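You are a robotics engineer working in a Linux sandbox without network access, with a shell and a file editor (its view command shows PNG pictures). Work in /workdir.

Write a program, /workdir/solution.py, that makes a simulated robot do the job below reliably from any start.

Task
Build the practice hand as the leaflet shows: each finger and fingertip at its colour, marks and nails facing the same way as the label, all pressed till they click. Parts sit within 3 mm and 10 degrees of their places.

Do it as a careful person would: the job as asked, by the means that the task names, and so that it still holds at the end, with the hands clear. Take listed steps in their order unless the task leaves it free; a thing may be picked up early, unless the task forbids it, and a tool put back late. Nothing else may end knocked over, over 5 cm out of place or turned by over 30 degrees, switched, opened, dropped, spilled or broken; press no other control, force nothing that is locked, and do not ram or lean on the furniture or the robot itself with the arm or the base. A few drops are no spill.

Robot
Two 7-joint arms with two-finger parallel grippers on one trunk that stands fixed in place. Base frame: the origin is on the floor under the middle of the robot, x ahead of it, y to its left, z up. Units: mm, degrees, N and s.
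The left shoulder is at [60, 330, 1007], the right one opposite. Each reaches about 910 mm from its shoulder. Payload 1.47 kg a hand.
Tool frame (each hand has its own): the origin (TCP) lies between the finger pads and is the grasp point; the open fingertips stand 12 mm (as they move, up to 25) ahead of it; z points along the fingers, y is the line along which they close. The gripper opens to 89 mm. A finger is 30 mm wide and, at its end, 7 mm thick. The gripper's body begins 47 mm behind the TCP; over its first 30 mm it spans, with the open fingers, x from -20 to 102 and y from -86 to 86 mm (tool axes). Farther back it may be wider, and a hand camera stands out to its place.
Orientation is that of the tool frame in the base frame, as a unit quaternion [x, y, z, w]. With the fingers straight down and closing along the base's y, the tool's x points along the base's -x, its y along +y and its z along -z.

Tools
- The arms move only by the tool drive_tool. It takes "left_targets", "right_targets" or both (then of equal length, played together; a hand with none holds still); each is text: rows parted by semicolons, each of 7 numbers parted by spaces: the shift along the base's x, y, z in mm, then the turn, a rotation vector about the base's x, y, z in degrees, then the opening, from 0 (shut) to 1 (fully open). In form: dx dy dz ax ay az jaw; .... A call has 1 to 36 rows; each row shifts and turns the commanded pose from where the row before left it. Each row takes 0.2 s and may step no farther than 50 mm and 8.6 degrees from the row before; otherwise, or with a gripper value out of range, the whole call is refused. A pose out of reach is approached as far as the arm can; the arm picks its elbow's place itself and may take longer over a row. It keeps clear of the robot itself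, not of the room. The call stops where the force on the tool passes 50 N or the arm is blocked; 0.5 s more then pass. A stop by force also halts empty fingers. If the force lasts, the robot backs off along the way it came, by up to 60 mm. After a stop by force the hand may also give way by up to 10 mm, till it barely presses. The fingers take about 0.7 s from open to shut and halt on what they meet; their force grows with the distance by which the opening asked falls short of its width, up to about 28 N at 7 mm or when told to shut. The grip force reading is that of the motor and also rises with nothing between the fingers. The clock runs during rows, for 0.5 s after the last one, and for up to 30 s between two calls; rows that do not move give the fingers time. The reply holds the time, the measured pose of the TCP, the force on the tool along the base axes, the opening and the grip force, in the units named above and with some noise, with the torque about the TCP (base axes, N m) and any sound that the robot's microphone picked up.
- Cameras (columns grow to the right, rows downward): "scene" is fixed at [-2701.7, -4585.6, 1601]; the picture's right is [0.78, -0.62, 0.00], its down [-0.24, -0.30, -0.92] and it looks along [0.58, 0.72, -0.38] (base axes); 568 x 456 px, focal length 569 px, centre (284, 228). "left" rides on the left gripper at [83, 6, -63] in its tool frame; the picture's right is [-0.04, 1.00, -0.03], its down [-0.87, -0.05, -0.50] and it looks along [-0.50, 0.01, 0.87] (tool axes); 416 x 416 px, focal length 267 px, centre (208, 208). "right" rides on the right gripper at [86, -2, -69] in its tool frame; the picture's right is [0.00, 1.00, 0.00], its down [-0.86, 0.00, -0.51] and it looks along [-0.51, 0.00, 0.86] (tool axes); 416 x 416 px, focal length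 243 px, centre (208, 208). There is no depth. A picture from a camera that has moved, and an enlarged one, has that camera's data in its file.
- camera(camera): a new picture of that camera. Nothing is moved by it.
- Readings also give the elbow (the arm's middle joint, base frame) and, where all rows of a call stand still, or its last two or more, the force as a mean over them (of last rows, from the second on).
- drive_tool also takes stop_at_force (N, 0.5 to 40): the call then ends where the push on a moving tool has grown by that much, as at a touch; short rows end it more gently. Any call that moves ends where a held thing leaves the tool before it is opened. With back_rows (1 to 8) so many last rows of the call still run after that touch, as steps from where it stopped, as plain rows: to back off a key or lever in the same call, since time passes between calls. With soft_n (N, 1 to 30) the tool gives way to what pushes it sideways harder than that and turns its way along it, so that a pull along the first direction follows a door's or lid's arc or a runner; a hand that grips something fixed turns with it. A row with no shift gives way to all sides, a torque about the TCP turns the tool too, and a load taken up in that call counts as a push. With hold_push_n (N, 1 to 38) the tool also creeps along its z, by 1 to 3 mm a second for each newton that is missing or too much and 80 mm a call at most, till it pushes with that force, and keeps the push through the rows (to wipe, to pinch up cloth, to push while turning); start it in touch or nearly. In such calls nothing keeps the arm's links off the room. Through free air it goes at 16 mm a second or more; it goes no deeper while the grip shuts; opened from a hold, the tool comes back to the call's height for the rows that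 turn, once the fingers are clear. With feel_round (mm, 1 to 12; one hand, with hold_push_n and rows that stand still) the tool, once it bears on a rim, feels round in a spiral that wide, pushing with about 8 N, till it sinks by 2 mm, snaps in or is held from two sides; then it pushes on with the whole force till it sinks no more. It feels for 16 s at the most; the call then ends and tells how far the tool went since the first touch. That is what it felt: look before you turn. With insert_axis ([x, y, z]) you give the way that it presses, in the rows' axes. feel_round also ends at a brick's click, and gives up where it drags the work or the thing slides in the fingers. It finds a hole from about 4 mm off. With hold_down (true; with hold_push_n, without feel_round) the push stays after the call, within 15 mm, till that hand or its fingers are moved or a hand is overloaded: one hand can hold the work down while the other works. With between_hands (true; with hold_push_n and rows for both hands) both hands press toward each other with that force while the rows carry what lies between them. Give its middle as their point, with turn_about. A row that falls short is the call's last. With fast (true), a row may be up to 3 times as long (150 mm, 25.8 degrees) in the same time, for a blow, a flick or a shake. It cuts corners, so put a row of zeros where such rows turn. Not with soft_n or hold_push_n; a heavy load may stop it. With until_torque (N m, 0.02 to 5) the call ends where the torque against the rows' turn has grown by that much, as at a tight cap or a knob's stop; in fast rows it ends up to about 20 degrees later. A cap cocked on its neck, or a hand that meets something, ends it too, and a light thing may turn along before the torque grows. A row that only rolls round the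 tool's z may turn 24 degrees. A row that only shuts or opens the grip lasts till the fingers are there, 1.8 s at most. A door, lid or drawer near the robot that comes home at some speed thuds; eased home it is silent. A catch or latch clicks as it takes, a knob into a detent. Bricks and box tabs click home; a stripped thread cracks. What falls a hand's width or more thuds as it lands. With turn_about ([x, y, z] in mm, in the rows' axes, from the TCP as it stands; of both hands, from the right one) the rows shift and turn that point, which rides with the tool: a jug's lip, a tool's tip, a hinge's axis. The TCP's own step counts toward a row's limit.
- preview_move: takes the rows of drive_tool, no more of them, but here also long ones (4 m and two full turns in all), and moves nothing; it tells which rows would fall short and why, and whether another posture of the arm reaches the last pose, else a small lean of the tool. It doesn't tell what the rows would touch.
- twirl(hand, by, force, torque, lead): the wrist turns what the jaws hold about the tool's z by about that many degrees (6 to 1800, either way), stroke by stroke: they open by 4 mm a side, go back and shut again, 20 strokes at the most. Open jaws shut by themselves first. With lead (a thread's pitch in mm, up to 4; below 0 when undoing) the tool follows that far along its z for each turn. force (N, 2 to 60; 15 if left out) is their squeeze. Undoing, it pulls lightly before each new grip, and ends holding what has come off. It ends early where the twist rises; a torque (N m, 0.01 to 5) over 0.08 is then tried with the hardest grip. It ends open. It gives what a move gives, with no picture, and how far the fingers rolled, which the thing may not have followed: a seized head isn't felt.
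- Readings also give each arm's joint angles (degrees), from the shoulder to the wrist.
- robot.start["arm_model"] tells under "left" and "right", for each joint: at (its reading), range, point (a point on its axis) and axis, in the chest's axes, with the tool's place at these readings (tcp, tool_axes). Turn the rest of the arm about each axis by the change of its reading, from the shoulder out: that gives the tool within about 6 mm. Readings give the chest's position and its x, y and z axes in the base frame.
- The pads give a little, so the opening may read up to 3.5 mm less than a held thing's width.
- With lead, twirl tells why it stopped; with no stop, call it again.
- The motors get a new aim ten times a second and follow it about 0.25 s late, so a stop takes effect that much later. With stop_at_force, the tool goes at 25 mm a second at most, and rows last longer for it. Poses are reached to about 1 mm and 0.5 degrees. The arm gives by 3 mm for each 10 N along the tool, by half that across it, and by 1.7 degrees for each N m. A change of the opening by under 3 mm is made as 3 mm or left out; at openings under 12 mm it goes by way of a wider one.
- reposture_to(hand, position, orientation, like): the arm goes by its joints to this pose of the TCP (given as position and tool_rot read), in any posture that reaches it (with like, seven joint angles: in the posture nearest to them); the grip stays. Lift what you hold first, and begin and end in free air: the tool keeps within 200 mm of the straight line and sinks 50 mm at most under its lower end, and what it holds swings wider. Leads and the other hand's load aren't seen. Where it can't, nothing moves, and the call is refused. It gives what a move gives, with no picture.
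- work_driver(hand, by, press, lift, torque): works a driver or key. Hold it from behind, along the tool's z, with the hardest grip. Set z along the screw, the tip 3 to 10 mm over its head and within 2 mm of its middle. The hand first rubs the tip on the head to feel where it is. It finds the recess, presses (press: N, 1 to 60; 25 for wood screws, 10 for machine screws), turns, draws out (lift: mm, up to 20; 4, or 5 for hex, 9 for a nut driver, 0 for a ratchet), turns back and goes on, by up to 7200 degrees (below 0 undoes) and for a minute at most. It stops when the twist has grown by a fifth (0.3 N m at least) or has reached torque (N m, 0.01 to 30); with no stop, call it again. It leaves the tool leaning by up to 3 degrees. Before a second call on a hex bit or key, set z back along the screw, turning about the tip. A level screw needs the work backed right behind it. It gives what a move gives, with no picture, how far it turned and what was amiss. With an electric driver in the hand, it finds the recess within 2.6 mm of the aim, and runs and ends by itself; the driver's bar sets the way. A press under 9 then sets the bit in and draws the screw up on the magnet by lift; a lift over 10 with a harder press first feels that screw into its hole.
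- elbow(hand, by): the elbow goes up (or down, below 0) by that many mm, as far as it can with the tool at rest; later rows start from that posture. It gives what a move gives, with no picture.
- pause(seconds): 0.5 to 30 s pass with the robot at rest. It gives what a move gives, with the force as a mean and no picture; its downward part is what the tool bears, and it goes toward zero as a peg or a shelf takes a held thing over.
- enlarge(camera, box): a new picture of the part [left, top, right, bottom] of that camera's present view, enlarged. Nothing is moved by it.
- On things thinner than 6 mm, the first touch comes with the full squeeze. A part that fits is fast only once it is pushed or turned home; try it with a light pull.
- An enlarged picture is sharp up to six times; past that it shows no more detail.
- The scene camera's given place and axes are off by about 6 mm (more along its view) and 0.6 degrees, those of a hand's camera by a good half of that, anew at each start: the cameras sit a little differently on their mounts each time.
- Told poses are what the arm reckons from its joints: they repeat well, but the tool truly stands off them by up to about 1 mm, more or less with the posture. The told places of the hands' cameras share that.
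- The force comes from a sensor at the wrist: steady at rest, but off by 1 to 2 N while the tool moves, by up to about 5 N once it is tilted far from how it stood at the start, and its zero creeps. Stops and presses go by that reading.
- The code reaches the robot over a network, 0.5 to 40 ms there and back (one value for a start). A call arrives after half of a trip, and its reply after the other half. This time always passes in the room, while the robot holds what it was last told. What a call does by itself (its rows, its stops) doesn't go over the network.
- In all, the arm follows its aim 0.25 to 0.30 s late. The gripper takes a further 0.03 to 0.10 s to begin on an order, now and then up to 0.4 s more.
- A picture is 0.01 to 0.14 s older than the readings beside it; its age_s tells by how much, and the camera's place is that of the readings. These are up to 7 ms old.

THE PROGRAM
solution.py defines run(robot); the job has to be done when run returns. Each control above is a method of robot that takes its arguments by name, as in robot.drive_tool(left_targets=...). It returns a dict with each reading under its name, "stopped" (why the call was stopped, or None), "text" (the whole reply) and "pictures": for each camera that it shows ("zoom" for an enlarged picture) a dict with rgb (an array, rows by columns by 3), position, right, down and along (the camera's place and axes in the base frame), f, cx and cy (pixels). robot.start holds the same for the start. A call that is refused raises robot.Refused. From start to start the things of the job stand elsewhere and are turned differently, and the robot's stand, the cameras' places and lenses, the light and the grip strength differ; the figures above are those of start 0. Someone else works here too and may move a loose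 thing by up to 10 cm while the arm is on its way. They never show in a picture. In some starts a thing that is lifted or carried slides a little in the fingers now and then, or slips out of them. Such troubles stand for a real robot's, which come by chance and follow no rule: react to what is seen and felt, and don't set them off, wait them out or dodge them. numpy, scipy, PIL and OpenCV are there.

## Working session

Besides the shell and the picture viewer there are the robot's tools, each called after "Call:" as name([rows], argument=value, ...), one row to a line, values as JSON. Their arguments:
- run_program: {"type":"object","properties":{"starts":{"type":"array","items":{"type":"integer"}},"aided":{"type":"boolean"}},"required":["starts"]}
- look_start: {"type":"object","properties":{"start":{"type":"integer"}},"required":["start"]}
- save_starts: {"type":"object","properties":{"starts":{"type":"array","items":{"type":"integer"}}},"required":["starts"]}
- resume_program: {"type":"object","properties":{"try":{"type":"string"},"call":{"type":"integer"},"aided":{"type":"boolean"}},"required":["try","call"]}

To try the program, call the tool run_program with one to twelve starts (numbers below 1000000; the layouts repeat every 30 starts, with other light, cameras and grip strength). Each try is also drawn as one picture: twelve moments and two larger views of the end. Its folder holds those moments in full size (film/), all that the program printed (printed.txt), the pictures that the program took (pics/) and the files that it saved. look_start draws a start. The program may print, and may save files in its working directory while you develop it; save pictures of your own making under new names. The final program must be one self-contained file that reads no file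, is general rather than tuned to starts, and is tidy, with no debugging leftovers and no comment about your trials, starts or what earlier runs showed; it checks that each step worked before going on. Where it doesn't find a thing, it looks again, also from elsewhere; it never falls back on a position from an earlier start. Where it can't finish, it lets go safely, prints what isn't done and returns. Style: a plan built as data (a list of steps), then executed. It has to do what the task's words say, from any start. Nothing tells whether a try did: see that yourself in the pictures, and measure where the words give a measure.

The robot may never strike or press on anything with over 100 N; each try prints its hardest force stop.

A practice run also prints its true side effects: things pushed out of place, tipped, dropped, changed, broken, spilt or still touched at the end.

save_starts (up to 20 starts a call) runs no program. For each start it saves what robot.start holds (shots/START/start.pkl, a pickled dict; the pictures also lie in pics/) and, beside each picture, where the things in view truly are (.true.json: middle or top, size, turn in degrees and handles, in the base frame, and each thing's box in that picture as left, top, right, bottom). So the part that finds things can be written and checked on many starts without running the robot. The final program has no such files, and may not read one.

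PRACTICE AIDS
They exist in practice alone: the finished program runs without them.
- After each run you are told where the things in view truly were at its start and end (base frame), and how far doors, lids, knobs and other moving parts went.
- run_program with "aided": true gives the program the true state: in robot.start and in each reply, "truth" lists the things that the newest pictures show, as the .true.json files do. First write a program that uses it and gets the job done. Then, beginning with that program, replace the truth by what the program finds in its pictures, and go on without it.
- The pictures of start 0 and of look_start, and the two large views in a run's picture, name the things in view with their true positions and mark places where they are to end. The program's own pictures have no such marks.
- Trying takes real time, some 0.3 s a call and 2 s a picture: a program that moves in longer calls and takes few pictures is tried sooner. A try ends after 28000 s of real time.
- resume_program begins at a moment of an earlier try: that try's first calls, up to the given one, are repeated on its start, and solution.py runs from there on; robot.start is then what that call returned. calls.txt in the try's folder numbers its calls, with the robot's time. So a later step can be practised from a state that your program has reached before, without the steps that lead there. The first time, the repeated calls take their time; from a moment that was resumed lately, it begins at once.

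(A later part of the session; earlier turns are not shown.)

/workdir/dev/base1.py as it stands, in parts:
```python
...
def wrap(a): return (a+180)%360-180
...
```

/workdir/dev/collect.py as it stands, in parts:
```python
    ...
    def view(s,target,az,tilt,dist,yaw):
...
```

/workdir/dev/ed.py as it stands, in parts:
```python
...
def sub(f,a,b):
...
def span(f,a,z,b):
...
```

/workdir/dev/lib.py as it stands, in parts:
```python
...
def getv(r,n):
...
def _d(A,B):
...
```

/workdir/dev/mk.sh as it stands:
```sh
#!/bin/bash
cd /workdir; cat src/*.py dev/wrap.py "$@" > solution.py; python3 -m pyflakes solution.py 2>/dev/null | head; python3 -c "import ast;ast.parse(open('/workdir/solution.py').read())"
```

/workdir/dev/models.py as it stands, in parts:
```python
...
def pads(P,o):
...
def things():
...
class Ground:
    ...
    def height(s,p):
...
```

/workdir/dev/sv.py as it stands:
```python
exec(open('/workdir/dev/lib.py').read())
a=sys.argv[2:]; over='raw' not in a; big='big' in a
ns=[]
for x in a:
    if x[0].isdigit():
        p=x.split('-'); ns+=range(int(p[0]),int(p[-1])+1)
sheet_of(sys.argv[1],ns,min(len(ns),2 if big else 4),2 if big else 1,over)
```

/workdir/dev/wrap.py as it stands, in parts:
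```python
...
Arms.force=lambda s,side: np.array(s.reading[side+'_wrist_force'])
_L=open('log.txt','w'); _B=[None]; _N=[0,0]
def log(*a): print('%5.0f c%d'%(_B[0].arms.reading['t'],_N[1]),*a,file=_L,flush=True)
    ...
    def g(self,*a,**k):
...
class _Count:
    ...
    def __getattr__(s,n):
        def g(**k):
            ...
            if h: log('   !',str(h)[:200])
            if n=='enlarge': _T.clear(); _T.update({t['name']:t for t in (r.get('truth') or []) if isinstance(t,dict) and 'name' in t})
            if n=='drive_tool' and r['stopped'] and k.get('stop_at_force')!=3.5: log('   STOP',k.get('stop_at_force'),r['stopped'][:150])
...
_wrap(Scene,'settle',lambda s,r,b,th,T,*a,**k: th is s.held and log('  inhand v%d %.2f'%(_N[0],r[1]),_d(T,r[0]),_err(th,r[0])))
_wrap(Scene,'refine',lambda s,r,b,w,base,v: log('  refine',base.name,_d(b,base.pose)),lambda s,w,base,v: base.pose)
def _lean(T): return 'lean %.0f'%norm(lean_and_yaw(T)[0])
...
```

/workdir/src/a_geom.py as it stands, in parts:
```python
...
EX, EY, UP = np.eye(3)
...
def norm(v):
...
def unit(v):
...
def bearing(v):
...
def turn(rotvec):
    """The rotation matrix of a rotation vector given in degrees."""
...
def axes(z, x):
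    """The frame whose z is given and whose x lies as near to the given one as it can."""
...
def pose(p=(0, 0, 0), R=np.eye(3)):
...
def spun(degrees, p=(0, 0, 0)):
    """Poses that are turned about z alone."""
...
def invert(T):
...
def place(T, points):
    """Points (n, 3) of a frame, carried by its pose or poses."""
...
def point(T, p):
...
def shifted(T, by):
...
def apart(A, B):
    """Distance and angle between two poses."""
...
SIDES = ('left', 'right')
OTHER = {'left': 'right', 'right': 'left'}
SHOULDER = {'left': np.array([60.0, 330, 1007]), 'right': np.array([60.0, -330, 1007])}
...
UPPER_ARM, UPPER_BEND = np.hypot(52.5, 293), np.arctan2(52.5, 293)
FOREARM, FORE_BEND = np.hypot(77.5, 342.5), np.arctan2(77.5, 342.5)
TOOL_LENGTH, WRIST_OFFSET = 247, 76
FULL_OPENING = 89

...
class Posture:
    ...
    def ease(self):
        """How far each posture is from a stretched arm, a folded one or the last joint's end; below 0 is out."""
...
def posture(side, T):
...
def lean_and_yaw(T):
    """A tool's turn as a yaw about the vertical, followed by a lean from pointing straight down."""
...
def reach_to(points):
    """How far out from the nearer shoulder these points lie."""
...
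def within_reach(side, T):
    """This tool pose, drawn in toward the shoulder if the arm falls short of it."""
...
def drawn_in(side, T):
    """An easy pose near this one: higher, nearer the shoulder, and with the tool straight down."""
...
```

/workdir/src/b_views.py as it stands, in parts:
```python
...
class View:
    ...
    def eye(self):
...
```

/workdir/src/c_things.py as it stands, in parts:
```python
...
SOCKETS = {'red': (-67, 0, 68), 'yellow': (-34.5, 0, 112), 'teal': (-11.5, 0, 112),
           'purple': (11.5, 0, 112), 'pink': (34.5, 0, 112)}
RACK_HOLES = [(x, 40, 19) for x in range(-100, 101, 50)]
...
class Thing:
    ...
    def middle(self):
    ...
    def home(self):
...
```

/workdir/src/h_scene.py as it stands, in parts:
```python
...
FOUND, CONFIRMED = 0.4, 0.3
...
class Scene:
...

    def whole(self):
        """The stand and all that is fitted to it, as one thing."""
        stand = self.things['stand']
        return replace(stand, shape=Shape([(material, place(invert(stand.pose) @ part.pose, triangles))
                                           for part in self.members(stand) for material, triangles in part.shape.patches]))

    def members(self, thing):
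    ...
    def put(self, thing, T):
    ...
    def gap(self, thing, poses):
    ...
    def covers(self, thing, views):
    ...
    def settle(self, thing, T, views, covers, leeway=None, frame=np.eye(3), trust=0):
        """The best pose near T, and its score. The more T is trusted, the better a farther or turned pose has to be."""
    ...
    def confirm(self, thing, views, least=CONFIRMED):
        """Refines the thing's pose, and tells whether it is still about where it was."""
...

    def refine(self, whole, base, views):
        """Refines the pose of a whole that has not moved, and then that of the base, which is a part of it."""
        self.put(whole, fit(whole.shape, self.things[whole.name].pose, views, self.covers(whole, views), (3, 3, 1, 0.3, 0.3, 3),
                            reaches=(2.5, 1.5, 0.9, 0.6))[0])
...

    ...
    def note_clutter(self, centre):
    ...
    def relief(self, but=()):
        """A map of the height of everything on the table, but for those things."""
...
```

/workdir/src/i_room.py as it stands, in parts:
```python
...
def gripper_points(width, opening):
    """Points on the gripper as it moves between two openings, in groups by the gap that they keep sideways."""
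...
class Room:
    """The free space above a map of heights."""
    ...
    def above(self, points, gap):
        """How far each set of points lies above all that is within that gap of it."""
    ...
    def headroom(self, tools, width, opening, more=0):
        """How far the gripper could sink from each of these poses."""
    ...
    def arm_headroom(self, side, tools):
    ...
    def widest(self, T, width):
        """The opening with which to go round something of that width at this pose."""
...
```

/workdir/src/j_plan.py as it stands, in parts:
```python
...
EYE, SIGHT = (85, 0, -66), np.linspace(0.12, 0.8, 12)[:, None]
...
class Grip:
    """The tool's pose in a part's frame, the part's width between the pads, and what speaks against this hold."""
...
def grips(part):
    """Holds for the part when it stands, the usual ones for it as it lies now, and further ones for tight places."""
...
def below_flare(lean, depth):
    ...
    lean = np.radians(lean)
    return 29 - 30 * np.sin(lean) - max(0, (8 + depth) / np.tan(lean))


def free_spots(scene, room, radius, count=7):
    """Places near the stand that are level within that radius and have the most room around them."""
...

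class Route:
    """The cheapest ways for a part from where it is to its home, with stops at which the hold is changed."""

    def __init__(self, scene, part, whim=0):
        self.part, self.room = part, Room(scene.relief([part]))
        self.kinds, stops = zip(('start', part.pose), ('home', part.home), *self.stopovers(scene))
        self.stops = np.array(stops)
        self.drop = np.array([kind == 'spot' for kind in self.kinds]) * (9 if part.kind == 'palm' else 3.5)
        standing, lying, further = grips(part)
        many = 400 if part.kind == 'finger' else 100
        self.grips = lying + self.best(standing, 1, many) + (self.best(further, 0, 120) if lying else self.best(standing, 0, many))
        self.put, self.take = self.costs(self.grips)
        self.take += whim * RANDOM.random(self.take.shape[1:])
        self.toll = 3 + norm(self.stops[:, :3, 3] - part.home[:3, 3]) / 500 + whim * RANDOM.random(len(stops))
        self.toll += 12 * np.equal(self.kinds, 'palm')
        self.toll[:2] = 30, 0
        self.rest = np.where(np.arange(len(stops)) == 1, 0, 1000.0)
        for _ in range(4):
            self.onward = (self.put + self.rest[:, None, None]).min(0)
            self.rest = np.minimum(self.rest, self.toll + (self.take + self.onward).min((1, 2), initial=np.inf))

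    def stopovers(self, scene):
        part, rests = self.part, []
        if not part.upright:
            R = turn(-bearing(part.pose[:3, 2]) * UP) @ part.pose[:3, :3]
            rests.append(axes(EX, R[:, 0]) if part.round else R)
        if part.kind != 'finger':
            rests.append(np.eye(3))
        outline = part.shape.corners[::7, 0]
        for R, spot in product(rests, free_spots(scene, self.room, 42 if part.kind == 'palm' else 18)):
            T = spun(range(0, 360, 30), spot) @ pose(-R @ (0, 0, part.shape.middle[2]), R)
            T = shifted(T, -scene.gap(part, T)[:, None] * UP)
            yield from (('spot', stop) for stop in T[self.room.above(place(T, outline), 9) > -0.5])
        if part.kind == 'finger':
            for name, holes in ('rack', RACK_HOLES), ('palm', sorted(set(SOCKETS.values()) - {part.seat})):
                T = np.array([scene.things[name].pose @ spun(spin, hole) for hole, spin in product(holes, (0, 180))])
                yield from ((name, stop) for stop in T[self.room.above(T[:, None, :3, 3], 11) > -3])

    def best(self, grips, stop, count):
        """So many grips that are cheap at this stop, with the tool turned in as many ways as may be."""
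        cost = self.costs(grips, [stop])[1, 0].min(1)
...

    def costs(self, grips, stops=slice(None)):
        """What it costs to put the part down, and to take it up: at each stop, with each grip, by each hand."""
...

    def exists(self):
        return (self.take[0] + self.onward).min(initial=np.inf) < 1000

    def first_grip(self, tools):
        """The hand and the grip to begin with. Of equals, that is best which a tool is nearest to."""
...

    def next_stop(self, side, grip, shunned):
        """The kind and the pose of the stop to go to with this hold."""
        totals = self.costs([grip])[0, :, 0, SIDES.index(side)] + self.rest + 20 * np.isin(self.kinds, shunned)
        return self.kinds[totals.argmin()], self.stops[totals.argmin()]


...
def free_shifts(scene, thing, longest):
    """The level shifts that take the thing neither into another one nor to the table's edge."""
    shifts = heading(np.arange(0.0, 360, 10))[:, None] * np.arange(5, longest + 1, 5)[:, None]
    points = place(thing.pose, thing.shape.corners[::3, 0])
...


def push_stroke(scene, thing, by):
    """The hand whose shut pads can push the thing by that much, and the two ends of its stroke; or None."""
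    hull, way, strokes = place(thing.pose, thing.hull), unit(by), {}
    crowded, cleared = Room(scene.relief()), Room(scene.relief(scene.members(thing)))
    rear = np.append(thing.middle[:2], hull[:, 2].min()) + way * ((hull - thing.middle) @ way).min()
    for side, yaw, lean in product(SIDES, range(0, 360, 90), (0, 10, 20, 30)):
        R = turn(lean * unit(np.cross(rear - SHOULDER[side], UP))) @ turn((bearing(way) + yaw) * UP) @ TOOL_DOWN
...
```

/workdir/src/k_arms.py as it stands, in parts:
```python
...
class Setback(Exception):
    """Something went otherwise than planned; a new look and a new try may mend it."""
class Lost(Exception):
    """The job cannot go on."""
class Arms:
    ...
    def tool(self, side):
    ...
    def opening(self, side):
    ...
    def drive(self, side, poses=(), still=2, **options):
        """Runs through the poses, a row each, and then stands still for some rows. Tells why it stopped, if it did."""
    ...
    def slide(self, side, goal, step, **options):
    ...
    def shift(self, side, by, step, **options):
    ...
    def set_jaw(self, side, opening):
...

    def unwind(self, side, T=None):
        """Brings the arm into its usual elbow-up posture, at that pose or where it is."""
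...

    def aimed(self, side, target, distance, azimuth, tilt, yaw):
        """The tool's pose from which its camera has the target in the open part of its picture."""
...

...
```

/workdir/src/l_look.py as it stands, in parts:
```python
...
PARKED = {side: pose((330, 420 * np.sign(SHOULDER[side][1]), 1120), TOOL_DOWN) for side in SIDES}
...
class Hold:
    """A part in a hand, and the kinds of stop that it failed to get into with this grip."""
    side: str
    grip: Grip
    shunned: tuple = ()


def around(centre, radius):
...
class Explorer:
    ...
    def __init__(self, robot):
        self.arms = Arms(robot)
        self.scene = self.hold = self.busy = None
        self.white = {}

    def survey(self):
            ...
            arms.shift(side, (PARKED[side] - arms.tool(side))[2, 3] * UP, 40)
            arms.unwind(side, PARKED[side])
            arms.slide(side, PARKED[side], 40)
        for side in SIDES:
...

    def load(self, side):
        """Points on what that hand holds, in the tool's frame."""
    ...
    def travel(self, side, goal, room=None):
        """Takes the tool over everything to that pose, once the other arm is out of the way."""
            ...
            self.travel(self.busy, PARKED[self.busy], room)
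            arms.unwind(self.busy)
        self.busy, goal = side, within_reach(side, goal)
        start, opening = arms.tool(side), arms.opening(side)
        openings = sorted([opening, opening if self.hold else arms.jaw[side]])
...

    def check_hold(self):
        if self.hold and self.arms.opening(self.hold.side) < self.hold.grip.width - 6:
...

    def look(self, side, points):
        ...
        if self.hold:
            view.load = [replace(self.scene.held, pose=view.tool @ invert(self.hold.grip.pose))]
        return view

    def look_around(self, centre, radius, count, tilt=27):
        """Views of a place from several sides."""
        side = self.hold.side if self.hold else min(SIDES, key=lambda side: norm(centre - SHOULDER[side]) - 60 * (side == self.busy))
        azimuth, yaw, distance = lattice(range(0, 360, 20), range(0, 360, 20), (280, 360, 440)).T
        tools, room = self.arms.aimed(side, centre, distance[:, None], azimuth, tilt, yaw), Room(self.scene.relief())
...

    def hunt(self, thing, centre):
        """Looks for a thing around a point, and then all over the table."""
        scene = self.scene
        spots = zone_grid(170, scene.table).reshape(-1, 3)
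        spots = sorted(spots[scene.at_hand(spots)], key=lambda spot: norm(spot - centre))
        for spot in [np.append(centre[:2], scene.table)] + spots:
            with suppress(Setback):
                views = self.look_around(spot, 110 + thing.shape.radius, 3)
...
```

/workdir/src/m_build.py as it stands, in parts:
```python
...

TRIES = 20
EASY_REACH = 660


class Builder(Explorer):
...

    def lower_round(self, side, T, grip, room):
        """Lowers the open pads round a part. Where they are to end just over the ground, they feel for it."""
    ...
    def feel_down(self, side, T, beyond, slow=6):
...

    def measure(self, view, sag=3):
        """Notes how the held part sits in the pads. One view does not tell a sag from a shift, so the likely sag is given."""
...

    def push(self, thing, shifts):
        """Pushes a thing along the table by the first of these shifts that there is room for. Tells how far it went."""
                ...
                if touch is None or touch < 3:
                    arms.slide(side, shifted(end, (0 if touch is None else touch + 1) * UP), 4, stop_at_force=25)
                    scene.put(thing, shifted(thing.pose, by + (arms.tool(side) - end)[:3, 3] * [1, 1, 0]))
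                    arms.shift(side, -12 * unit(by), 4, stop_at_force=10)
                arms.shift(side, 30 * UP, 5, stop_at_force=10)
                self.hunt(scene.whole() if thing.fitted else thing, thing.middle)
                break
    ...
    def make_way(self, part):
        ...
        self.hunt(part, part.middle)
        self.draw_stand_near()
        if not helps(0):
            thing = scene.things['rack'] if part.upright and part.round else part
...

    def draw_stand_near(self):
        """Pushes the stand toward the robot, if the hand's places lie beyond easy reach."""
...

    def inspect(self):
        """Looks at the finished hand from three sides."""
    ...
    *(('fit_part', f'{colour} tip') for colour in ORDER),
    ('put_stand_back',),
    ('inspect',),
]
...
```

Call:
resume_program(try="026_start45", call=40, aided=true)

```text
start 45: the program ran to its end; ended at 140 s after 2 calls; force stops 0; side effects: none; picture: runs/030_start45/film.png
truly, at the start (base frame, mm): practice hand stand middle [695.0, 114.0, 789.0], turned 165.0 degrees; plastic palm middle [644.0, 419.0, 789.0], turned -53.0 degrees; plastic thumb middle [779.0, -83.0, 775.0], turned 145.0 degrees; plastic index finger middle [720.0, -14.0, 781.0], turned -3.0 degrees; plastic long finger middle [703.0, -229.0, 813.0], turned 93.0 degrees; plastic ring finger middle [696.0, -79.0, 811.0], turned -87.0 degrees; plastic little finger middle [734.0, -159.0, 781.0], turned -140.0 degrees; red fingertip middle [617.0, -22.0, 780.0], turned 54.0 degrees; yellow fingertip middle [654.0, -204.0, 780.0], turned 62.0 degrees; teal fingertip middle [585.0, -130.0, 780.0], turned -83.0 degrees; purple fingertip middle [607.0, -201.0, 790.0], turned 96.0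 degrees; pink fingertip middle [631.0, -58.0, 780.0], turned 123.0 degrees; pink parts board middle [658.0, -131.0, 776.0], turned -87.0 degrees; grey parts board middle [690.0, 359.0, 775.0], turned -98.0 degrees
truly, at the end (base frame, mm): practice hand stand middle [665.0, 131.0, 789.0], turned 164.0 degrees; plastic thumb middle [779.0, -83.0, 775.0], turned 145.0 degrees; plastic ring finger middle [696.0, -79.0, 811.0], turned -87.0 degrees; red fingertip middle [617.0, -22.0, 780.0], turned 54.0 degrees; gel brush middle [794.0, 24.0, 771.0], turned -85.0 degrees; gel brush middle [848.0, 44.0, 771.0], turned -93.0 degrees; gel brush middle [894.0, 57.0, 771.0], turned -92.0 degrees; pink parts board middle [658.0, -131.0, 776.0], turned -87.0 degrees; top coat pot middle [921.0, -102.0, 775.0], turned -125.0 degrees; cotton pad middle [867.0, -192.0, 770.0], its own corners [[836.0, -164.0, 769.0], [837.0, -213.0, 769.0], [897.0, -221.0, 769.0], [897.0, -171.0, 769.0]], 100% lying open; cotton pad middle [866.0, -262.0, 770.0], its own corners [[831.0, -238.0, 769.0], [840.0, -288.0, 769.0], [901.0, -285.0, 769.0], [891.0, -235.0, 769.0]], 100% lying open; acetone dispenser middle [976.0, -200.0, 806.0], turned -75.0 degrees; pink curing lamp middle [1126.0, 285.0, 817.0], turned -91.0 degrees
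[-42.4  22.9   8.1] [ 0.  -0.1 -0.2] -0.050059304261532295 True
real 4s cpu 0s
```

```bash
cd /workdir && export OMP_NUM_THREADS=1 OPENBLAS_NUM_THREADS=1; cat > /tmp/t.py <<'E'
exec(open('/workdir/dev/lib.py').read())
v,S=getv('026_start60',108); P=S.things['teal tip']
R=Route(S,P); side,g=R.first_grip({s:v.tool for s in SIDES})
c=R.costs([g])[0,:,0,SIDES.index(side)]+R.rest; k=c.argmin(); print(R.kinds[k],R.stops[k][:3,3],R.stops[k][:3,2],np.sort(c)[:6])
v2,S2=getv('026_start60',110); G=v2.st['hold'][1]
for gp in g.pose,G:
    T=R.stops[k]@gp; print(_d(g.pose,gp),'lean',norm(lean_and_yaw(T)[0]),[R.room.above(place(T,p),gap) for p,gap in gripper_points(17,22)],posture(side,T).ease(),posture(side,shifted(T,30*UP)).ease(),R.room.arm_headroom(side,T[None]))
v,S=getv('026_start60',131); G=v.st['hold'][1]; room=Room(S.relief()); T=shifted(v.tool,-(30-9.4)*UP)
print([room.above(place(T,p),gap) for p,gap in gripper_points(17,17)],room.arm_headroom('right',T[None]),(T@invert(G))[:3,3],S.table)
E
python3 /tmp/t.py; python3 dev/sv.py 026_start60 131 132 142 143
```

```text
spot [575.    90.   755.57] [0. 0. 1.] [ 6.27  6.57  7.4   8.4  11.18 11.2 ]
d[0. 0. 0.] r[0. 0. 0.] lean 29.999999999939998 [np.float64(20.183276846698504), np.float64(26.346792122935426), np.float64(-2.8999954897495854)] [92.26] [92.84] [144.36]
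d[ 1.3  0.4 -0.4] r[-0.3 -0.5 -0.3] lean 30.546002595409742 [np.float64(18.735278161612996), np.float64(25.86884105036097), np.float64(-3.2520024525284725)] [93.26] [93.96] [143.08]
[np.float64(29.908927347166355), np.float64(36.04674483772635), np.float64(6.8195700179867345)] [154.13] [574.57  89.83 765.36] 755.573307686954
```

View /workdir/pics/m.png

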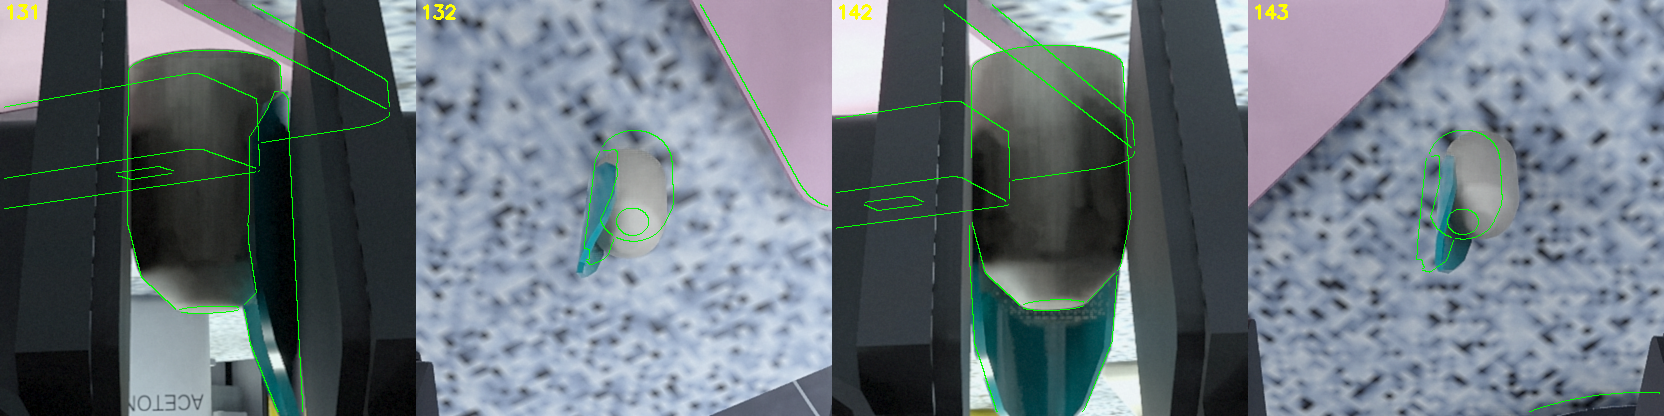

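```bash
cd /workdir && cat dev/ed.py && python3 - <<'E'
exec(open('dev/ed.py').read())
# ---- planner
sub('j',"return 29 - 30 * np.sin(lean) - max(0, (8 + depth) / np.tan(lean))","return 27 - 30 * np.sin(lean) - max(0, (4.5 + depth) / np.tan(lean))")
s=open('src/j_plan.py').read()
a=s.index('class Route:'); b=s.index('    def best(self')
s=s[:a]+'''class Route:
    """The cheapest ways for a part from where it is to its home, with stops at which the hold is changed.

    Tool poses cost more for each time that they have been tried."""

    def __init__(self, scene, part, tried=()):
        self.part, self.tried, self.room = part, tried, Room(scene.relief([part]))
        self.kinds, self.stops = map(np.array, zip(('start', part.pose), ('home', part.home), *self.stopovers(scene)))
        on_end = (part.kind == 'palm') & (self.kinds == 'spot') & (self.stops[:, 2, 2] > 0.9)
        self.drop = np.select([on_end | (self.kinds == 'stand'), self.kinds == 'spot'], [10, 3.5])
        standing, lying, further = grips(part)
        many = 400 if part.kind == 'finger' else 100
        self.grips = lying + self.best(standing, 1, many) + (self.best(further, 0, 120) if lying else self.best(standing, 0, many))
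        self.put, self.take = self.costs(self.grips)
        toll = 5 + norm(self.stops[:, :3, 3] - part.home[:3, 3]) / 500 + 12 * (on_end | (self.kinds == 'palm'))
        toll[:2] = 30, 0
        self.rest = np.where(self.kinds == 'home', 0, 1000.0)
        for _ in range(4):
            self.onward = (self.put + self.rest[:, None, None]).min(0)
            self.rest = np.minimum(self.rest, toll + (self.take + self.onward).min((1, 2), initial=np.inf))

    def stopovers(self, scene):
        """Free spots on the table, and the holes or the peg that keep the part upright, either way round."""
        part, rests = self.part, []
        if not part.upright:
            R = turn(-bearing(part.pose[:3, 2]) * UP) @ part.pose[:3, :3]
            rests.append(axes(EX, R[:, 0]) if part.round else R)
        if part.kind != 'finger':
            rests.append(np.eye(3))
        outline = part.shape.corners[::7, 0]
        for R, spot in product(rests, free_spots(scene, self.room, 42 if part.kind == 'palm' else 18)):
            T = spun(range(0, 360, 30), spot) @ pose(-R @ (0, 0, part.shape.middle[2]), R)
            T = shifted(T, -scene.gap(part, T)[:, None] * UP)
            yield from (('spot', stop) for stop in T[self.room.above(place(T, outline), 9) > -0.5])
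        if part.kind == 'palm':
            yield from (('stand', stop) for stop in part.home @ spun((0, 180)))
        if part.kind == 'finger':
            for name, holes in ('rack', RACK_HOLES), ('palm', sorted(set(SOCKETS.values()) - {part.seat})):
                T = np.array([scene.things[name].pose @ spun(spin, hole) for hole, spin in product(holes, (0, 180))])
                yield from ((name, stop) for stop in T[self.room.above(T[:, None, :3, 3], 11) > -3])

'''+s[b:]
a=s.index('    def costs(self'); b=s.index('    def exists(self')
s=s[:a]+'''    def costs(self, grips, stops=slice(None), grace=0):
        """What it costs to put the part down, and to take it up: at each stop, with each grip, by each hand."""
        tools = self.stops[stops, None] @ np.reshape([grip.pose for grip in grips], (-1, 4, 4))
        widths, own = np.reshape([(grip.width, grip.cost) for grip in grips], (-1, 2)).T
        lean = np.degrees(np.arccos(-tools[..., 2, 2].clip(-1, 1)))
        cost = np.full((2, *lean.shape, 2), np.inf)
        for width in set(widths):
            stop, grip = np.nonzero((widths == width) & (lean < 64 + 2 * grace) & (abs(tools[..., 2, 1]) < 0.35))
            if not len(stop):
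                continue
            T, drop, at_home = tools[stop, grip], self.drop[stops][stop], self.kinds[stops][stop] == 'home'
            tight, roomy = (self.room.headroom(T, width, width + 5 - 2 * grace, more) - 0.5 for more in (0, 3))
            base = own[grip] + (lean[stop, grip] / 50)**2 + at_home * lean[stop, grip] / 5
            base += np.maximum(-tight, 0) / 5 + 1.5 * (roomy < np.minimum(tight, 0) - 1)
            sights = point(T, EYE)[:, None] * SIGHT + self.stops[stops][stop, None, :3, 3] * (1 - SIGHT)
            base += 1.5 * (self.room.above(sights, 4) < -12)
            for before in self.tried:
                base += 2.5 * np.exp(-(norm((T - before)[:, :2, 3]) / 30)**2 - 3 * np.square(T - before)[:, :3, :3].sum((1, 2)))
            base = np.where([tight < -drop - grace * (drop > 0), tight < 0], np.inf, base)
            for k, side in enumerate(SIDES):
                ease = np.minimum(posture(side, T).ease(), posture(side, shifted(T, 40 * UP)).ease()) + grace
                ease[self.room.arm_headroom(side, T) < -3 * grace] = -1
                cost[:, stop, grip, k] = base + np.where(ease < 0, np.inf, 2 * np.exp(-abs(ease) / 20))
        return cost

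'''+s[b:]
open('src/j_plan.py','w').write(s)
sub('j','''    def next_stop(self, side, grip, shunned):
        """The kind and the pose of the stop to go to with this hold."""
        totals = self.costs([grip])[0, :, 0, SIDES.index(side)] + self.rest + 20 * np.isin(self.kinds, shunned)''',
'''    def next_stop(self, side, grip):
        """The kind and the pose of the stop to go to with this hold, which is never quite as it was planned."""
        totals = self.costs([grip], grace=2)[0, :, 0, SIDES.index(side)] + self.rest''')
sub('j','''    hull, way, strokes = place(thing.pose, thing.hull), unit(by), {}
''','''    points, way, strokes = place(thing.pose, thing.shape.corners[:, 0]) - thing.middle, unit(by), {}
''')
sub('j','''    rear = np.append(thing.middle[:2], hull[:, 2].min()) + way * ((hull - thing.middle) @ way).min()
''','''    rear = thing.middle + points[:, 2].min() * UP + way * (points[abs(points @ np.cross(way, UP)) < 12] @ way).min()
''')
# ---- arms
s=open('src/k_arms.py').read()
a=s.index('    def unwind(self'); b=s.index('    def aimed(self')
s=s[:a]+'''    def joints(self, side):
        return np.array(self.reading[f'{side}_joint angles'])

    def wound_up(self, side):
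        """Whether the arm is far from its usual elbow-up posture."""
        return abs(posture(side, self.tool(side)).joints[0] - self.joints(side)).max() > 40

    def reposture(self, side, *goals):
        """Brings the arm into its usual posture, at the first of these poses that it can go to."""
        for T in goals:
            with suppress(self.robot.Refused):
                self.reading = self.robot.reposture_to(hand=side, position=T[:3, 3].tolist(), like=posture(side, T).joints[0].tolist(),
                                                       orientation=Rotation.from_matrix(T[:3, :3]).as_quat().tolist())
                return

'''+s[b:]
open('src/k_arms.py','w').write(s)
sub('a',"TOOL_LENGTH, WRIST_OFFSET = 247, 76\n","STRAIGHT_ELBOW = np.degrees(UPPER_BEND + FORE_BEND)\nTOOL_LENGTH, WRIST_OFFSET = 247, 76\n")
# ---- looking
sub('l','''    """A part in a hand, and the kinds of stop that it failed to get into with this grip."""
    side: str
    grip: Grip
    shunned: tuple = ()
''','''    """A part in a hand, and how often it has failed to go in with this grip."""
    side: str
    grip: Grip
    misses: int = 0
''')
sub('l',"self.scene = self.hold = self.busy = None","self.scene = self.hold = self.busy = self.goal = None")
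sub('l',"            arms.unwind(side, PARKED[side])\n","            arms.reposture(side, PARKED[side])\n")
sub('l','''            arms.unwind(self.busy)
        self.busy, goal = side, within_reach(side, goal)
''','''            self.unwind()
        if arms.joints(side)[3] < STRAIGHT_ELBOW:
            arms.reposture(side, within_reach(side, arms.tool(side)))
        self.busy = side
        self.goal = goal = within_reach(side, goal)
''')
sub('l','''    def check_hold(self):''','''    def unwind(self):
        """Where the busy arm has got into an odd posture: takes it high up, and there into its usual one."""
        arms, side = self.arms, self.busy
        if arms.wound_up(side):
            with suppress(Setback):
                self.travel(side, shifted(arms.tool(side), (1170 - arms.tool(side)[2, 3]) * UP))
            arms.reposture(side, within_reach(side, drawn_in(side, arms.tool(side))), arms.tool(side))

    def check_hold(self):''')
sub('l',"pose=view.tool @ invert(self.hold.grip.pose))]","pose=(view.tool if side == self.hold.side else self.arms.tool(OTHER[side]))\n                                 @ invert(self.hold.grip.pose))]")
sub('l','''        side = self.hold.side if self.hold else min(SIDES, key=lambda side: norm(centre - SHOULDER[side]) - 60 * (side == self.busy))
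''','''        side = min(SIDES, key=lambda side: norm(centre - SHOULDER[side]) - 60 * (side == self.busy))
        if self.hold:
            side = self.hold.side
''')
E
sed -n 70,105p src/c_things.py; grep -n "def agreement" -A14 src/g_find.py
```

```text
import glob
def sub(f,a,b):
    f=glob.glob(f'/workdir/src/{f}_*.py')[0] if len(f)==1 else f
    s=open(f).read(); assert s.count(a)==1,(f,s.count(a),a[:60]); open(f,'w').write(s.replace(a,b))
def span(f,a,z,b):
    "replace from a up to (not including) z"
    f=glob.glob(f'/workdir/src/{f}_*.py')[0] if len(f)==1 else f
    s=open(f).read(); assert s.count(a)==1,(f,s.count(a),a[:60]); i=s.index(a); j=s.index(z,i+1) if z else len(s); open(f,'w').write(s[:i]+b+s[j:])
    base: 'Thing' = None
    seat: tuple = None
    depth: float = 0
    pose: np.ndarray = None
    fitted: bool = False

    def __post_init__(self):
        corners = self.shape.corners.reshape(-1, 3)
        self.hull = corners[np.unique((corners @ lattice(*[range(-2, 3)] * 3).T).argmax(0))]
        self.flat, self.round = self.base is None, self.kind in ('finger', 'tip')

    @property
    def middle(self):
        return point(self.pose, self.shape.middle)

    @property
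    def upright(self):
        return self.pose[2, 2] > 0.93

    @property
    def home(self):
        return self.base.pose @ pose(self.seat)


def kit():
    """All known things by name, in the order in which they are best looked for."""
    stand = Thing('stand', 'stand', stand_shape(), [('white', 8, 0.6), ('black', 45, 0.5)], UPRIGHT, fitted=True)
    palm = Thing('palm', 'palm', palm_shape(), [('cream', 16, 0.85)], turn([0 * EX, 93 * EX, -93 * EX]), stand, (0, 0, 24), 22)
    things = [Thing('rack', 'board', rack_shape(), [('board', 30, 0.9)], UPRIGHT), stand, palm,
              Thing('palm board', 'board', palm_board_shape(), [('grey', 25, 0.8)], UPRIGHT)]
    rests = np.concatenate([ON_ITS_SIDE, UPRIGHT.repeat(12, 0)])
    fingers = [Thing(f'{colour} finger', 'finger', finger_shape(colour), [(colour, 2, 0.4), ('cream', 22, 0.08)], rests,
                     palm, SOCKETS[colour], 12) for colour in COLOURS]
    tips = [Thing(f'{colour} tip', 'tip', tip_shape(colour), finger.signs, rests, finger, (0, 0, FINGER_LENGTH[colour]), 9)
            for colour, finger in zip(COLOURS, fingers)]
    return {thing.name: thing for thing in things + fingers + tips}
126:def agreement(thing, T, views, covers):
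127-    """How well the views bear this pose out, from -1 to 1; what is barely in view, or in deep shade, scores near 0."""
128-    shape, total, most = thing.shape, 0, 0.3 * thing.shape.radius**2
129-    own = [MATERIALS.index(material) for material, _, _ in thing.signs if thing.kind != 'stand']
130-    for view, cover in zip(views, covers):
131-        face, depth = render(view, shape, T)
132-        seen = (face >= 0) & (depth < cover + 0.5)
133-        if not seen.any():
134-            continue
135-        material, grain = shape.material[face[seen]], depth[seen].mean() / view.f
136-        total += grain**2 * GAIN[material] @ (2 * share_at(view, np.argwhere(seen)[:, ::-1], material) - 1)
137-        most += grain**2 * GAIN[material].sum()
138-        off = grain * cv2.distanceTransform((face < 0).astype(np.uint8), cv2.DIST_L2, 3)
139-        beside = (off > 0.6 + grain) & (off < shape.radius / 9 + grain) & (cover > depth[seen].max())
140-        total -= grain**2 * view.share[beside][:, own].sum(0) @ GAIN[own] * halo_gain(shape) / 255
```

```bash
cd /workdir && python3 - <<'E'
exec(open('dev/ed.py').read())
sub('l',"pose=(view.tool if side == self.hold.side else self.arms.tool(OTHER[side]))\n                                 @ invert(self.hold.grip.pose))]","pose=view.tool @ invert(self.hold.grip.pose))]")
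sub('l','''    """A part in a hand, and how often it has failed to go in with this grip."""
    side: str
    grip: Grip
''','''    """A part in a hand, how far it may have slid across its axis, and how often it has failed to go in."""
    side: str
    grip: Grip
    slack: float = 1
''')
span('m',"TRIES = 20","    def lower_round(self",'''TRIES = 36
EASY_REACH = 660


class Builder(Explorer):

    def __init__(self, robot):
        super().__init__(robot)
        self.stand_drawn_by, self.tried = np.zeros(3), []

    def fit_part(self, name):
        """Brings a part to its place and presses it home, coming back from setbacks."""
        part, self.tried = self.scene.things[name], []
        for _ in range(TRIES):
            try:
                (self.deliver if self.hold else self.take)(part)
                self.tried.append(self.goal)
            except Setback as setback:
                print(f'{name}: {setback}')
                self.tried.append(self.goal)
                self.recover()
            if part.fitted:
                return
        raise Lost(f'the {name} would not go home')

    def recover(self):
        """Gets the busy hand clear, and finds what has left its grip."""
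        side, tool = self.busy, self.arms.tool(self.busy)
        self.arms.slide(side, within_reach(side, shifted(tool, 20 * UP)), 5, stop_at_force=15)
        self.unwind()
        try:
            self.check_hold()
        except Setback:
            part, self.scene.held, self.hold = self.scene.held, None, None
            self.hunt(part, tool[:3, 3])

    def take(self, part):
        arms, scene = self.arms, self.scene
        if part.pose is None:
            self.hunt(part, part.home[:3, 3])
        if part.kind == 'palm' and not part.upright:
            self.hunt(part.base, part.base.middle)
        side, grip, room = self.line_up(part)
        T = part.pose @ grip.pose
        arms.set_jaw(side, room.widest(T, grip.width))
        self.lower_round(side, T, grip, room)
        if not 0.6 * grip.width < arms.set_jaw(side, 0) < grip.width + 6:
            arms.set_jaw(side, room.widest(T, grip.width))
            raise Setback('the grip missed it')
        scene.held, self.hold = part, Hold(side, Grip(invert(part.pose) @ arms.tool(side), arms.opening(side)))
        self.measure(self.look_at_load(), sag=0.6)
        self.hold.slack = 1 if part.upright else 8
        at_home = np.all(np.less(apart(part.pose, part.home), (part.depth / 3, 10)))
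        if at_home and self.press(arms.clicks) or arms.shift(side, 15 * UP, 4, stop_at_force=14) and at_home:
            self.let_go(part.home)
            part.fitted = True
        else:
            arms.shift(side, 25 * UP, 10)
            self.check_hold()

    def line_up(self, part):
        """Hovers over the part till a fresh look bears out the chosen grip."""
        arms, scene, seen = self.arms, self.scene, False
        for _ in range(6):
            route = Route(scene, part, self.tried)
            if not route.exists():
                self.make_way(part)
                raise Setback('there was no room to take it')
            side, grip = route.first_grip({side: arms.tool(side) for side in SIDES})
            T = part.pose @ grip.pose
            top = place(part.pose, part.hull)[:, 2].max() - point(T, 25 * UP)[2]
            hover = within_reach(side, shifted(T, (top + 20 + part.shape.radius / 2) * UP))
            if seen and side == self.busy and max(apart(arms.tool(side), hover)) < 25:
                arms.slide(side, hover, 5, stop_at_force=6)
                return side, grip, route.room
            arms.jaw[side] = min(grip.width + 40, FULL_OPENING)
            self.travel(side, hover)
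            seen = scene.confirm(part, [self.look(side, around(part.middle, part.shape.radius + 22))])
            if not seen:
                self.hunt(part, part.middle)
        raise Setback('it does not keep still')

''')
span('m',"    def measure(self","    def push(self",'''    def measure(self, view, sag=4):
        """Notes how the held part sits in the pads. One view hardly tells a sag from a shift, so the likely sag is given."""
        scene, hold, expected = self.scene, self.hold, view.load[0].pose
        T, score = scene.settle(scene.held, expected, [view], scene.covers(scene.held, [view]), (sag, hold.slack, 1, 8, 8, 4),
                                axes(view.tool[:3, 1], UP), trust=0.025)
        if score > (0.12 if max(apart(T, expected)) < 12 else 0.25):
            hold.grip, view.load[0].pose = replace(hold.grip, pose=invert(T) @ view.tool), T

    def deliver(self, part):
        """Takes the held part to its next stop."""
        scene, clicks = self.scene, self.arms.clicks
        kind, stop = Route(scene, part, self.tried).next_stop(self.hold.side, self.hold.grip)
        if kind in ('start', 'spot'):
            return self.set_down(stop)
        base = part.base if kind == 'home' else scene.things[kind]
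        seat = invert(base.pose) @ stop
        self.insert(base, seat, force=10 if kind == 'home' else 6)
        if kind != 'home':
            self.let_go(base.pose @ seat)
            return scene.confirm(part, self.look_around(part.middle, part.shape.radius + 30, 2))
        clicked = self.press(clicks)
        self.let_go(part.home)
        part.fitted = clicked
        if not clicked:
            raise Setback('it did not click')

    def set_down(self, stop):
        side, planned = self.hold.side, self.hold.grip.pose
        self.travel(side, shifted(stop @ planned, 30 * UP))
        self.measure(self.look_at_load())
        if max(apart(planned, self.hold.grip.pose)) > 8:
            raise Setback('it has shifted in the grip')
        for _ in range(2):
            touch = self.feel_down(side, stop @ self.hold.grip.pose, beyond=8, slow=10) or 0
            self.check_hold()
            if touch < 4:
                break
        if touch > 12:
            self.scene.note_clutter(stop[:3, 3])
            raise Setback('its place is taken')
        self.let_go(stop)

    def insert(self, base, seat, force):
        """Puts the held part into a seat on the base, with no more than that force."""
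        arms, scene, hold, part = self.arms, self.scene, self.hold, self.scene.held
        side, clicks = hold.side, arms.clicks
        # Held by its wrist, the palm fills the camera's view.
        blind = part.kind == 'palm' and not part.upright

        def tool_at(height, spin=0):
            return shifted(base.pose @ seat @ spun(spin) @ hold.grip.pose, height * UP)

        def look_at_base():
            view = self.look(side, around(point(base.pose, seat[:3, 3]), 110))
            return view, blind or scene.confirm(scene.whole(base), [view], CONFIRMED - 0.05)

        planned = tool_at(0)
        self.travel(side, tool_at(part.depth + (20 if blind else 60)))
        afar, seen = look_at_base()
        if not seen:
            self.hunt(scene.whole(base), base.middle)
        if max(apart(planned, tool_at(0))) > 8:
            raise Setback(f'the {base.name} has moved')
        self.travel(side, tool_at(part.depth + 14))
        near = self.look_at_load(around(point(base.pose, seat[:3, 3]), 30 if part.round else 65))
        self.measure(near)
        if not blind:
            scene.refine(base, [near, afar])
        if max(apart(planned, tool_at(0))) > 10:
            raise Setback('it has shifted in the grip')
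        spin = (0, 0, 5, -5)[hold.misses % 4]
        arms.slide(side, tool_at(part.depth + 5, spin), 3, stop_at_force=6)
        self.feel_down(side, tool_at(0, spin), beyond=2, slow=30)
        inside = np.clip(arms.tool(side)[2, 3] - 3, tool_at(0.72 * part.depth)[2, 3], tool_at(part.depth)[2, 3])
        if arms.tool(side)[2, 3] < tool_at(0.55 * part.depth)[2, 3] or self.ease_in(inside, force):
            return
        arms.drive(side, hold_push_n=force, feel_round=4, insert_axis=DOWNWARD)
        sunk = self.ease_in(inside, force)
        look_at_base()
        if arms.clicks == clicks and (not sunk or norm((arms.tool(side) - tool_at(0))[:2, 3]) > 5 + hold.slack / 2):
            hold.misses += 1
            arms.shift(side, part.depth * UP, 3)
            raise Setback('it would not go in')

    def ease_in(self, height, force):
        """Pushes down and gives way sideways. Tells whether the tool gets below that height."""
        self.check_hold()
        self.arms.drive(self.hold.side, still=14, hold_push_n=force, soft_n=1, insert_axis=DOWNWARD)
        self.check_hold()
        return self.arms.tool(self.hold.side)[2, 3] < height

    def press(self, clicks):
        """Presses harder and harder till the part clicks, or slides in the pads. Tells whether it has clicked."""
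        arms, side = self.arms, self.hold.side
        lowest = (self.scene.held.home @ self.hold.grip.pose)[2, 3] - 4
        for force in (16, 25, 32, 38):
            self.check_hold()
            if arms.clicks == clicks and arms.tool(side)[2, 3] > lowest:
                arms.drive(side, still=12, hold_push_n=force, soft_n=2, insert_axis=DOWNWARD)
        return arms.clicks > clicks

    def let_go(self, T):
        """Leaves the held part at that pose, and draws the hand clear of it."""
        arms, scene, part, side = self.arms, self.scene, self.scene.held, self.hold.side
        tool = arms.tool(side)
        arms.set_jaw(side, Room(scene.relief()).widest(tool, self.hold.grip.width))
        part.pose, scene.held, self.hold = T, None, None
        top = place(T, part.hull)[:, 2].max() - point(tool, 25 * UP)[2]
        arms.slide(side, within_reach(side, shifted(tool, (top + 15) * UP if part.round else -50 * tool[:3, 2])), 10, still=1)

''')
span('m',"                    arms.slide(side, shifted(end,","                    scene.put(thing","                    arms.slide(side, shifted(end, (0 if touch is None else touch + 1) * UP), 2.5, stop_at_force=22)\n")
sub('m',"self.hunt(scene.whole() if thing.fitted else thing, thing.middle)","self.hunt(scene.whole(thing), thing.middle)")
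sub('m','''        self.draw_stand_near()
        if not helps(0):''','''        if np.isinf(Route(scene, part).put[1]).all():
            self.draw_stand_near(norm(self.stand_drawn_by) + 25)
        elif not helps(0):''')
span('m',"    def draw_stand_near(self","    def inspect(self",'''    def draw_stand_near(self, most=44):
        """Pushes the stand a little toward the robot, if the hand's places lie beyond easy reach."""
        stand = self.scene.things['stand']
        for _ in range(4):
            shifts = np.vstack([np.zeros(3), free_shifts(self.scene, stand, 44)])
            lack = np.maximum(reach_to(place(stand.pose, list(SOCKETS.values())) + shifts[:, None]).max(1) - EASY_REACH, 0)
            useful = (lack < lack[0] - 7) & (norm(self.stand_drawn_by + shifts) < most + 0.5)
            order = np.argsort(lack + norm(shifts) / 4)
            self.stand_drawn_by += self.push(stand, shifts[order[useful[order]]][:40])

''')
sub('j',"np.arange(5, longest + 1, 5)","np.arange(4, longest + 1, 4)")
sub('m',"    ('put_stand_back',),\n","")
sub('m','''        scene = self.scene
        views = self.look_around(scene.whole().middle, 130, 3, tilt=45)
        scene.confirm(scene.whole(), views)
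        for part in scene.members(scene.things['stand'])[1:]:''','''        scene = self.scene
        hand = scene.whole(scene.things['stand'])
        views = self.look_around(hand.middle, 130, 3, tilt=45)
        scene.confirm(hand, views)
        for part in scene.members(hand)[1:]:''')
sub('m',"EASY_REACH = 660\n","EASY_REACH = 660\nDOWNWARD = [0, 0, -1]\n")
sub('h','''    def whole(self):
        """The stand and all that is fitted to it, as one thing."""
        stand = self.things['stand']
''','''    def whole(self, thing):
        """This thing and all that it is fitted to, as one."""
        if not thing.fitted:
            return thing
        stand = self.things['stand']
''')
sub('h','''    def refine(self, whole, base, views):
        """Refines the pose of a whole that has not moved, and then that of the base, which is a part of it."""
''','''    def refine(self, base, views):
        """Refines the pose of a base that has not moved: first as a part of the whole, and then by itself."""
        whole = self.whole(base)
''')
sub('dev/wrap.py',"lambda s,r,b,w,base,v: log('  refine',base.name,_d(b,base.pose)),lambda s,w,base,v: base.pose)","lambda s,r,b,base,v: log('  refine',base.name,_d(b,base.pose)),lambda s,base,v: base.pose)")
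sub('dev/wrap.py',"            if n=='enlarge':","""            if n in('drive_tool','reposture_to'):
                sd='left' if 'left_targets' in k or k.get('hand')=='left' else 'right'
                print(_N[1],n[:5],sd,r[sd+'_position'],np.round(r[sd+'_joint angles']).astype(int),r[sd+'_wrist_force'],r[sd+'_opening'],file=_TR,flush=True)
            if n=='reposture_to' and _N[1]>8: log('   REPOSTURE')
            if n=='enlarge':""")
sub('dev/wrap.py',"_L=open('log.txt','w');","_L=open('log.txt','w'); _TR=open('trace.txt','w');")
E
dev/mk.sh; cat dev/t_plan.py dev/par.sh
```

```text
exec(open('/workdir/dev/lib.py').read())
def scene_for(s):
    f=f'/tmp/scene_{s}.pkl'
    if not os.path.exists(f):
        S=scene_new(s); pickle.dump(dict(table=S.table,things={n:(t.pose,t.fitted) for n,t in S.things.items()},held=None,clutter=S.clutter,inland=(S.inland[0,0],S.inland[100,0],S.inland[0,100])),open(f,'wb'))
    S=scene_of(pickle.load(open(f,'rb'))); st=S.things['stand']; r=reach_to(place(st.pose,list(SOCKETS.values()))); print(r.round(),end=' ')
    r[0]-=15
    if r.max()>665: st.pose=shifted(st.pose,(r.max()-660)*unit((min(SHOULDER.values(),key=lambda p:norm(p-st.middle))-st.middle)*[1,1,0]))
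    return S
def scene_new(s):
    I=inst(s)
    if s>=40:
        V,z=wide(s); S=Scene(z)
        for v in V: S.carve(v)
        S.find_table_edge()
        for n in ('rack','stand','palm','palm board'): S.find(S.things[n],V,S.things['palm'].middle if n=='palm board' else None)
        for v in V: S.carve(v)
    for th in S.things.values():
        if th.round: S.accept(th,I[TN[th.name]],1,0)
        if not th.flat and not(th.upright and th.kind=='finger'): th.pose=shifted(th.pose,-S.gap(th,th.pose)*UP)
    return S
for s in map(int,sys.argv[1:]):
    S=scene_for(s); t0=time.time(); out=[]; n=0
    for name in ['palm']+[f'{c} {k}' for k in ('finger','tip') for c in ('teal','yellow','red','pink','purple')]:
        P=S.things[name]; line=name[:2]+name.split()[-1][0].upper()+':'
        try:
            for _ in range(5):
                R=Route(S,P); n+=1; side,g=R.first_grip({q:np.eye(4) for q in SIDES}); kind,T=R.next_stop(side,g,[])
                ln=lambda T:np.degrees(np.arccos(-(T@g.pose)[2,2].clip(-1,1)))
                line+='%s%s%.0f>%s%.0f '%(side[0],'E' if P.round and g.width>20 else '',ln(P.pose),{'home':'H','spot':'s','hole':'o','start':'!'}[kind],ln(T)); P.pose=T
                if kind=='home': break
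        except Setback as e: pickle.dump((S.relief([P])-S.table,P.pose,name,S.table,[g.pose for g in grips(P)[0]]),open(f'/tmp/noway_{s}_{line[:3]}.pkl','wb')); line+='NOWAY(%d,%d) '%(np.isfinite(R.take[0]).sum(),np.isfinite(R.take[1]).sum())
        P.pose=P.home; P.fitted=True; out.append(line)
    print(s,len(R.grips),'%.1fs'%((time.time()-t0)/n),''.join(out),flush=True)
#!/bin/bash
# usage: par.sh script [starts...]   runs in two processes
export OMP_NUM_THREADS=1 OPENBLAS_NUM_THREADS=1
s=$1; shift; a=("$@"); [ ${#a[@]} = 0 ] && a=(0 1 2 3 4 5 6 7 8 9 40 41 42 43 44 45 46 47 48 49)
n=$(( (${#a[@]}+1)/2 ))
python3 $s ${a[@]:0:$n} > /tmp/pa.txt 2>&1 & python3 $s ${a[@]:$n} > /tmp/pb.txt 2>&1; wait; cat /tmp/pa.txt /tmp/pb.txt
```

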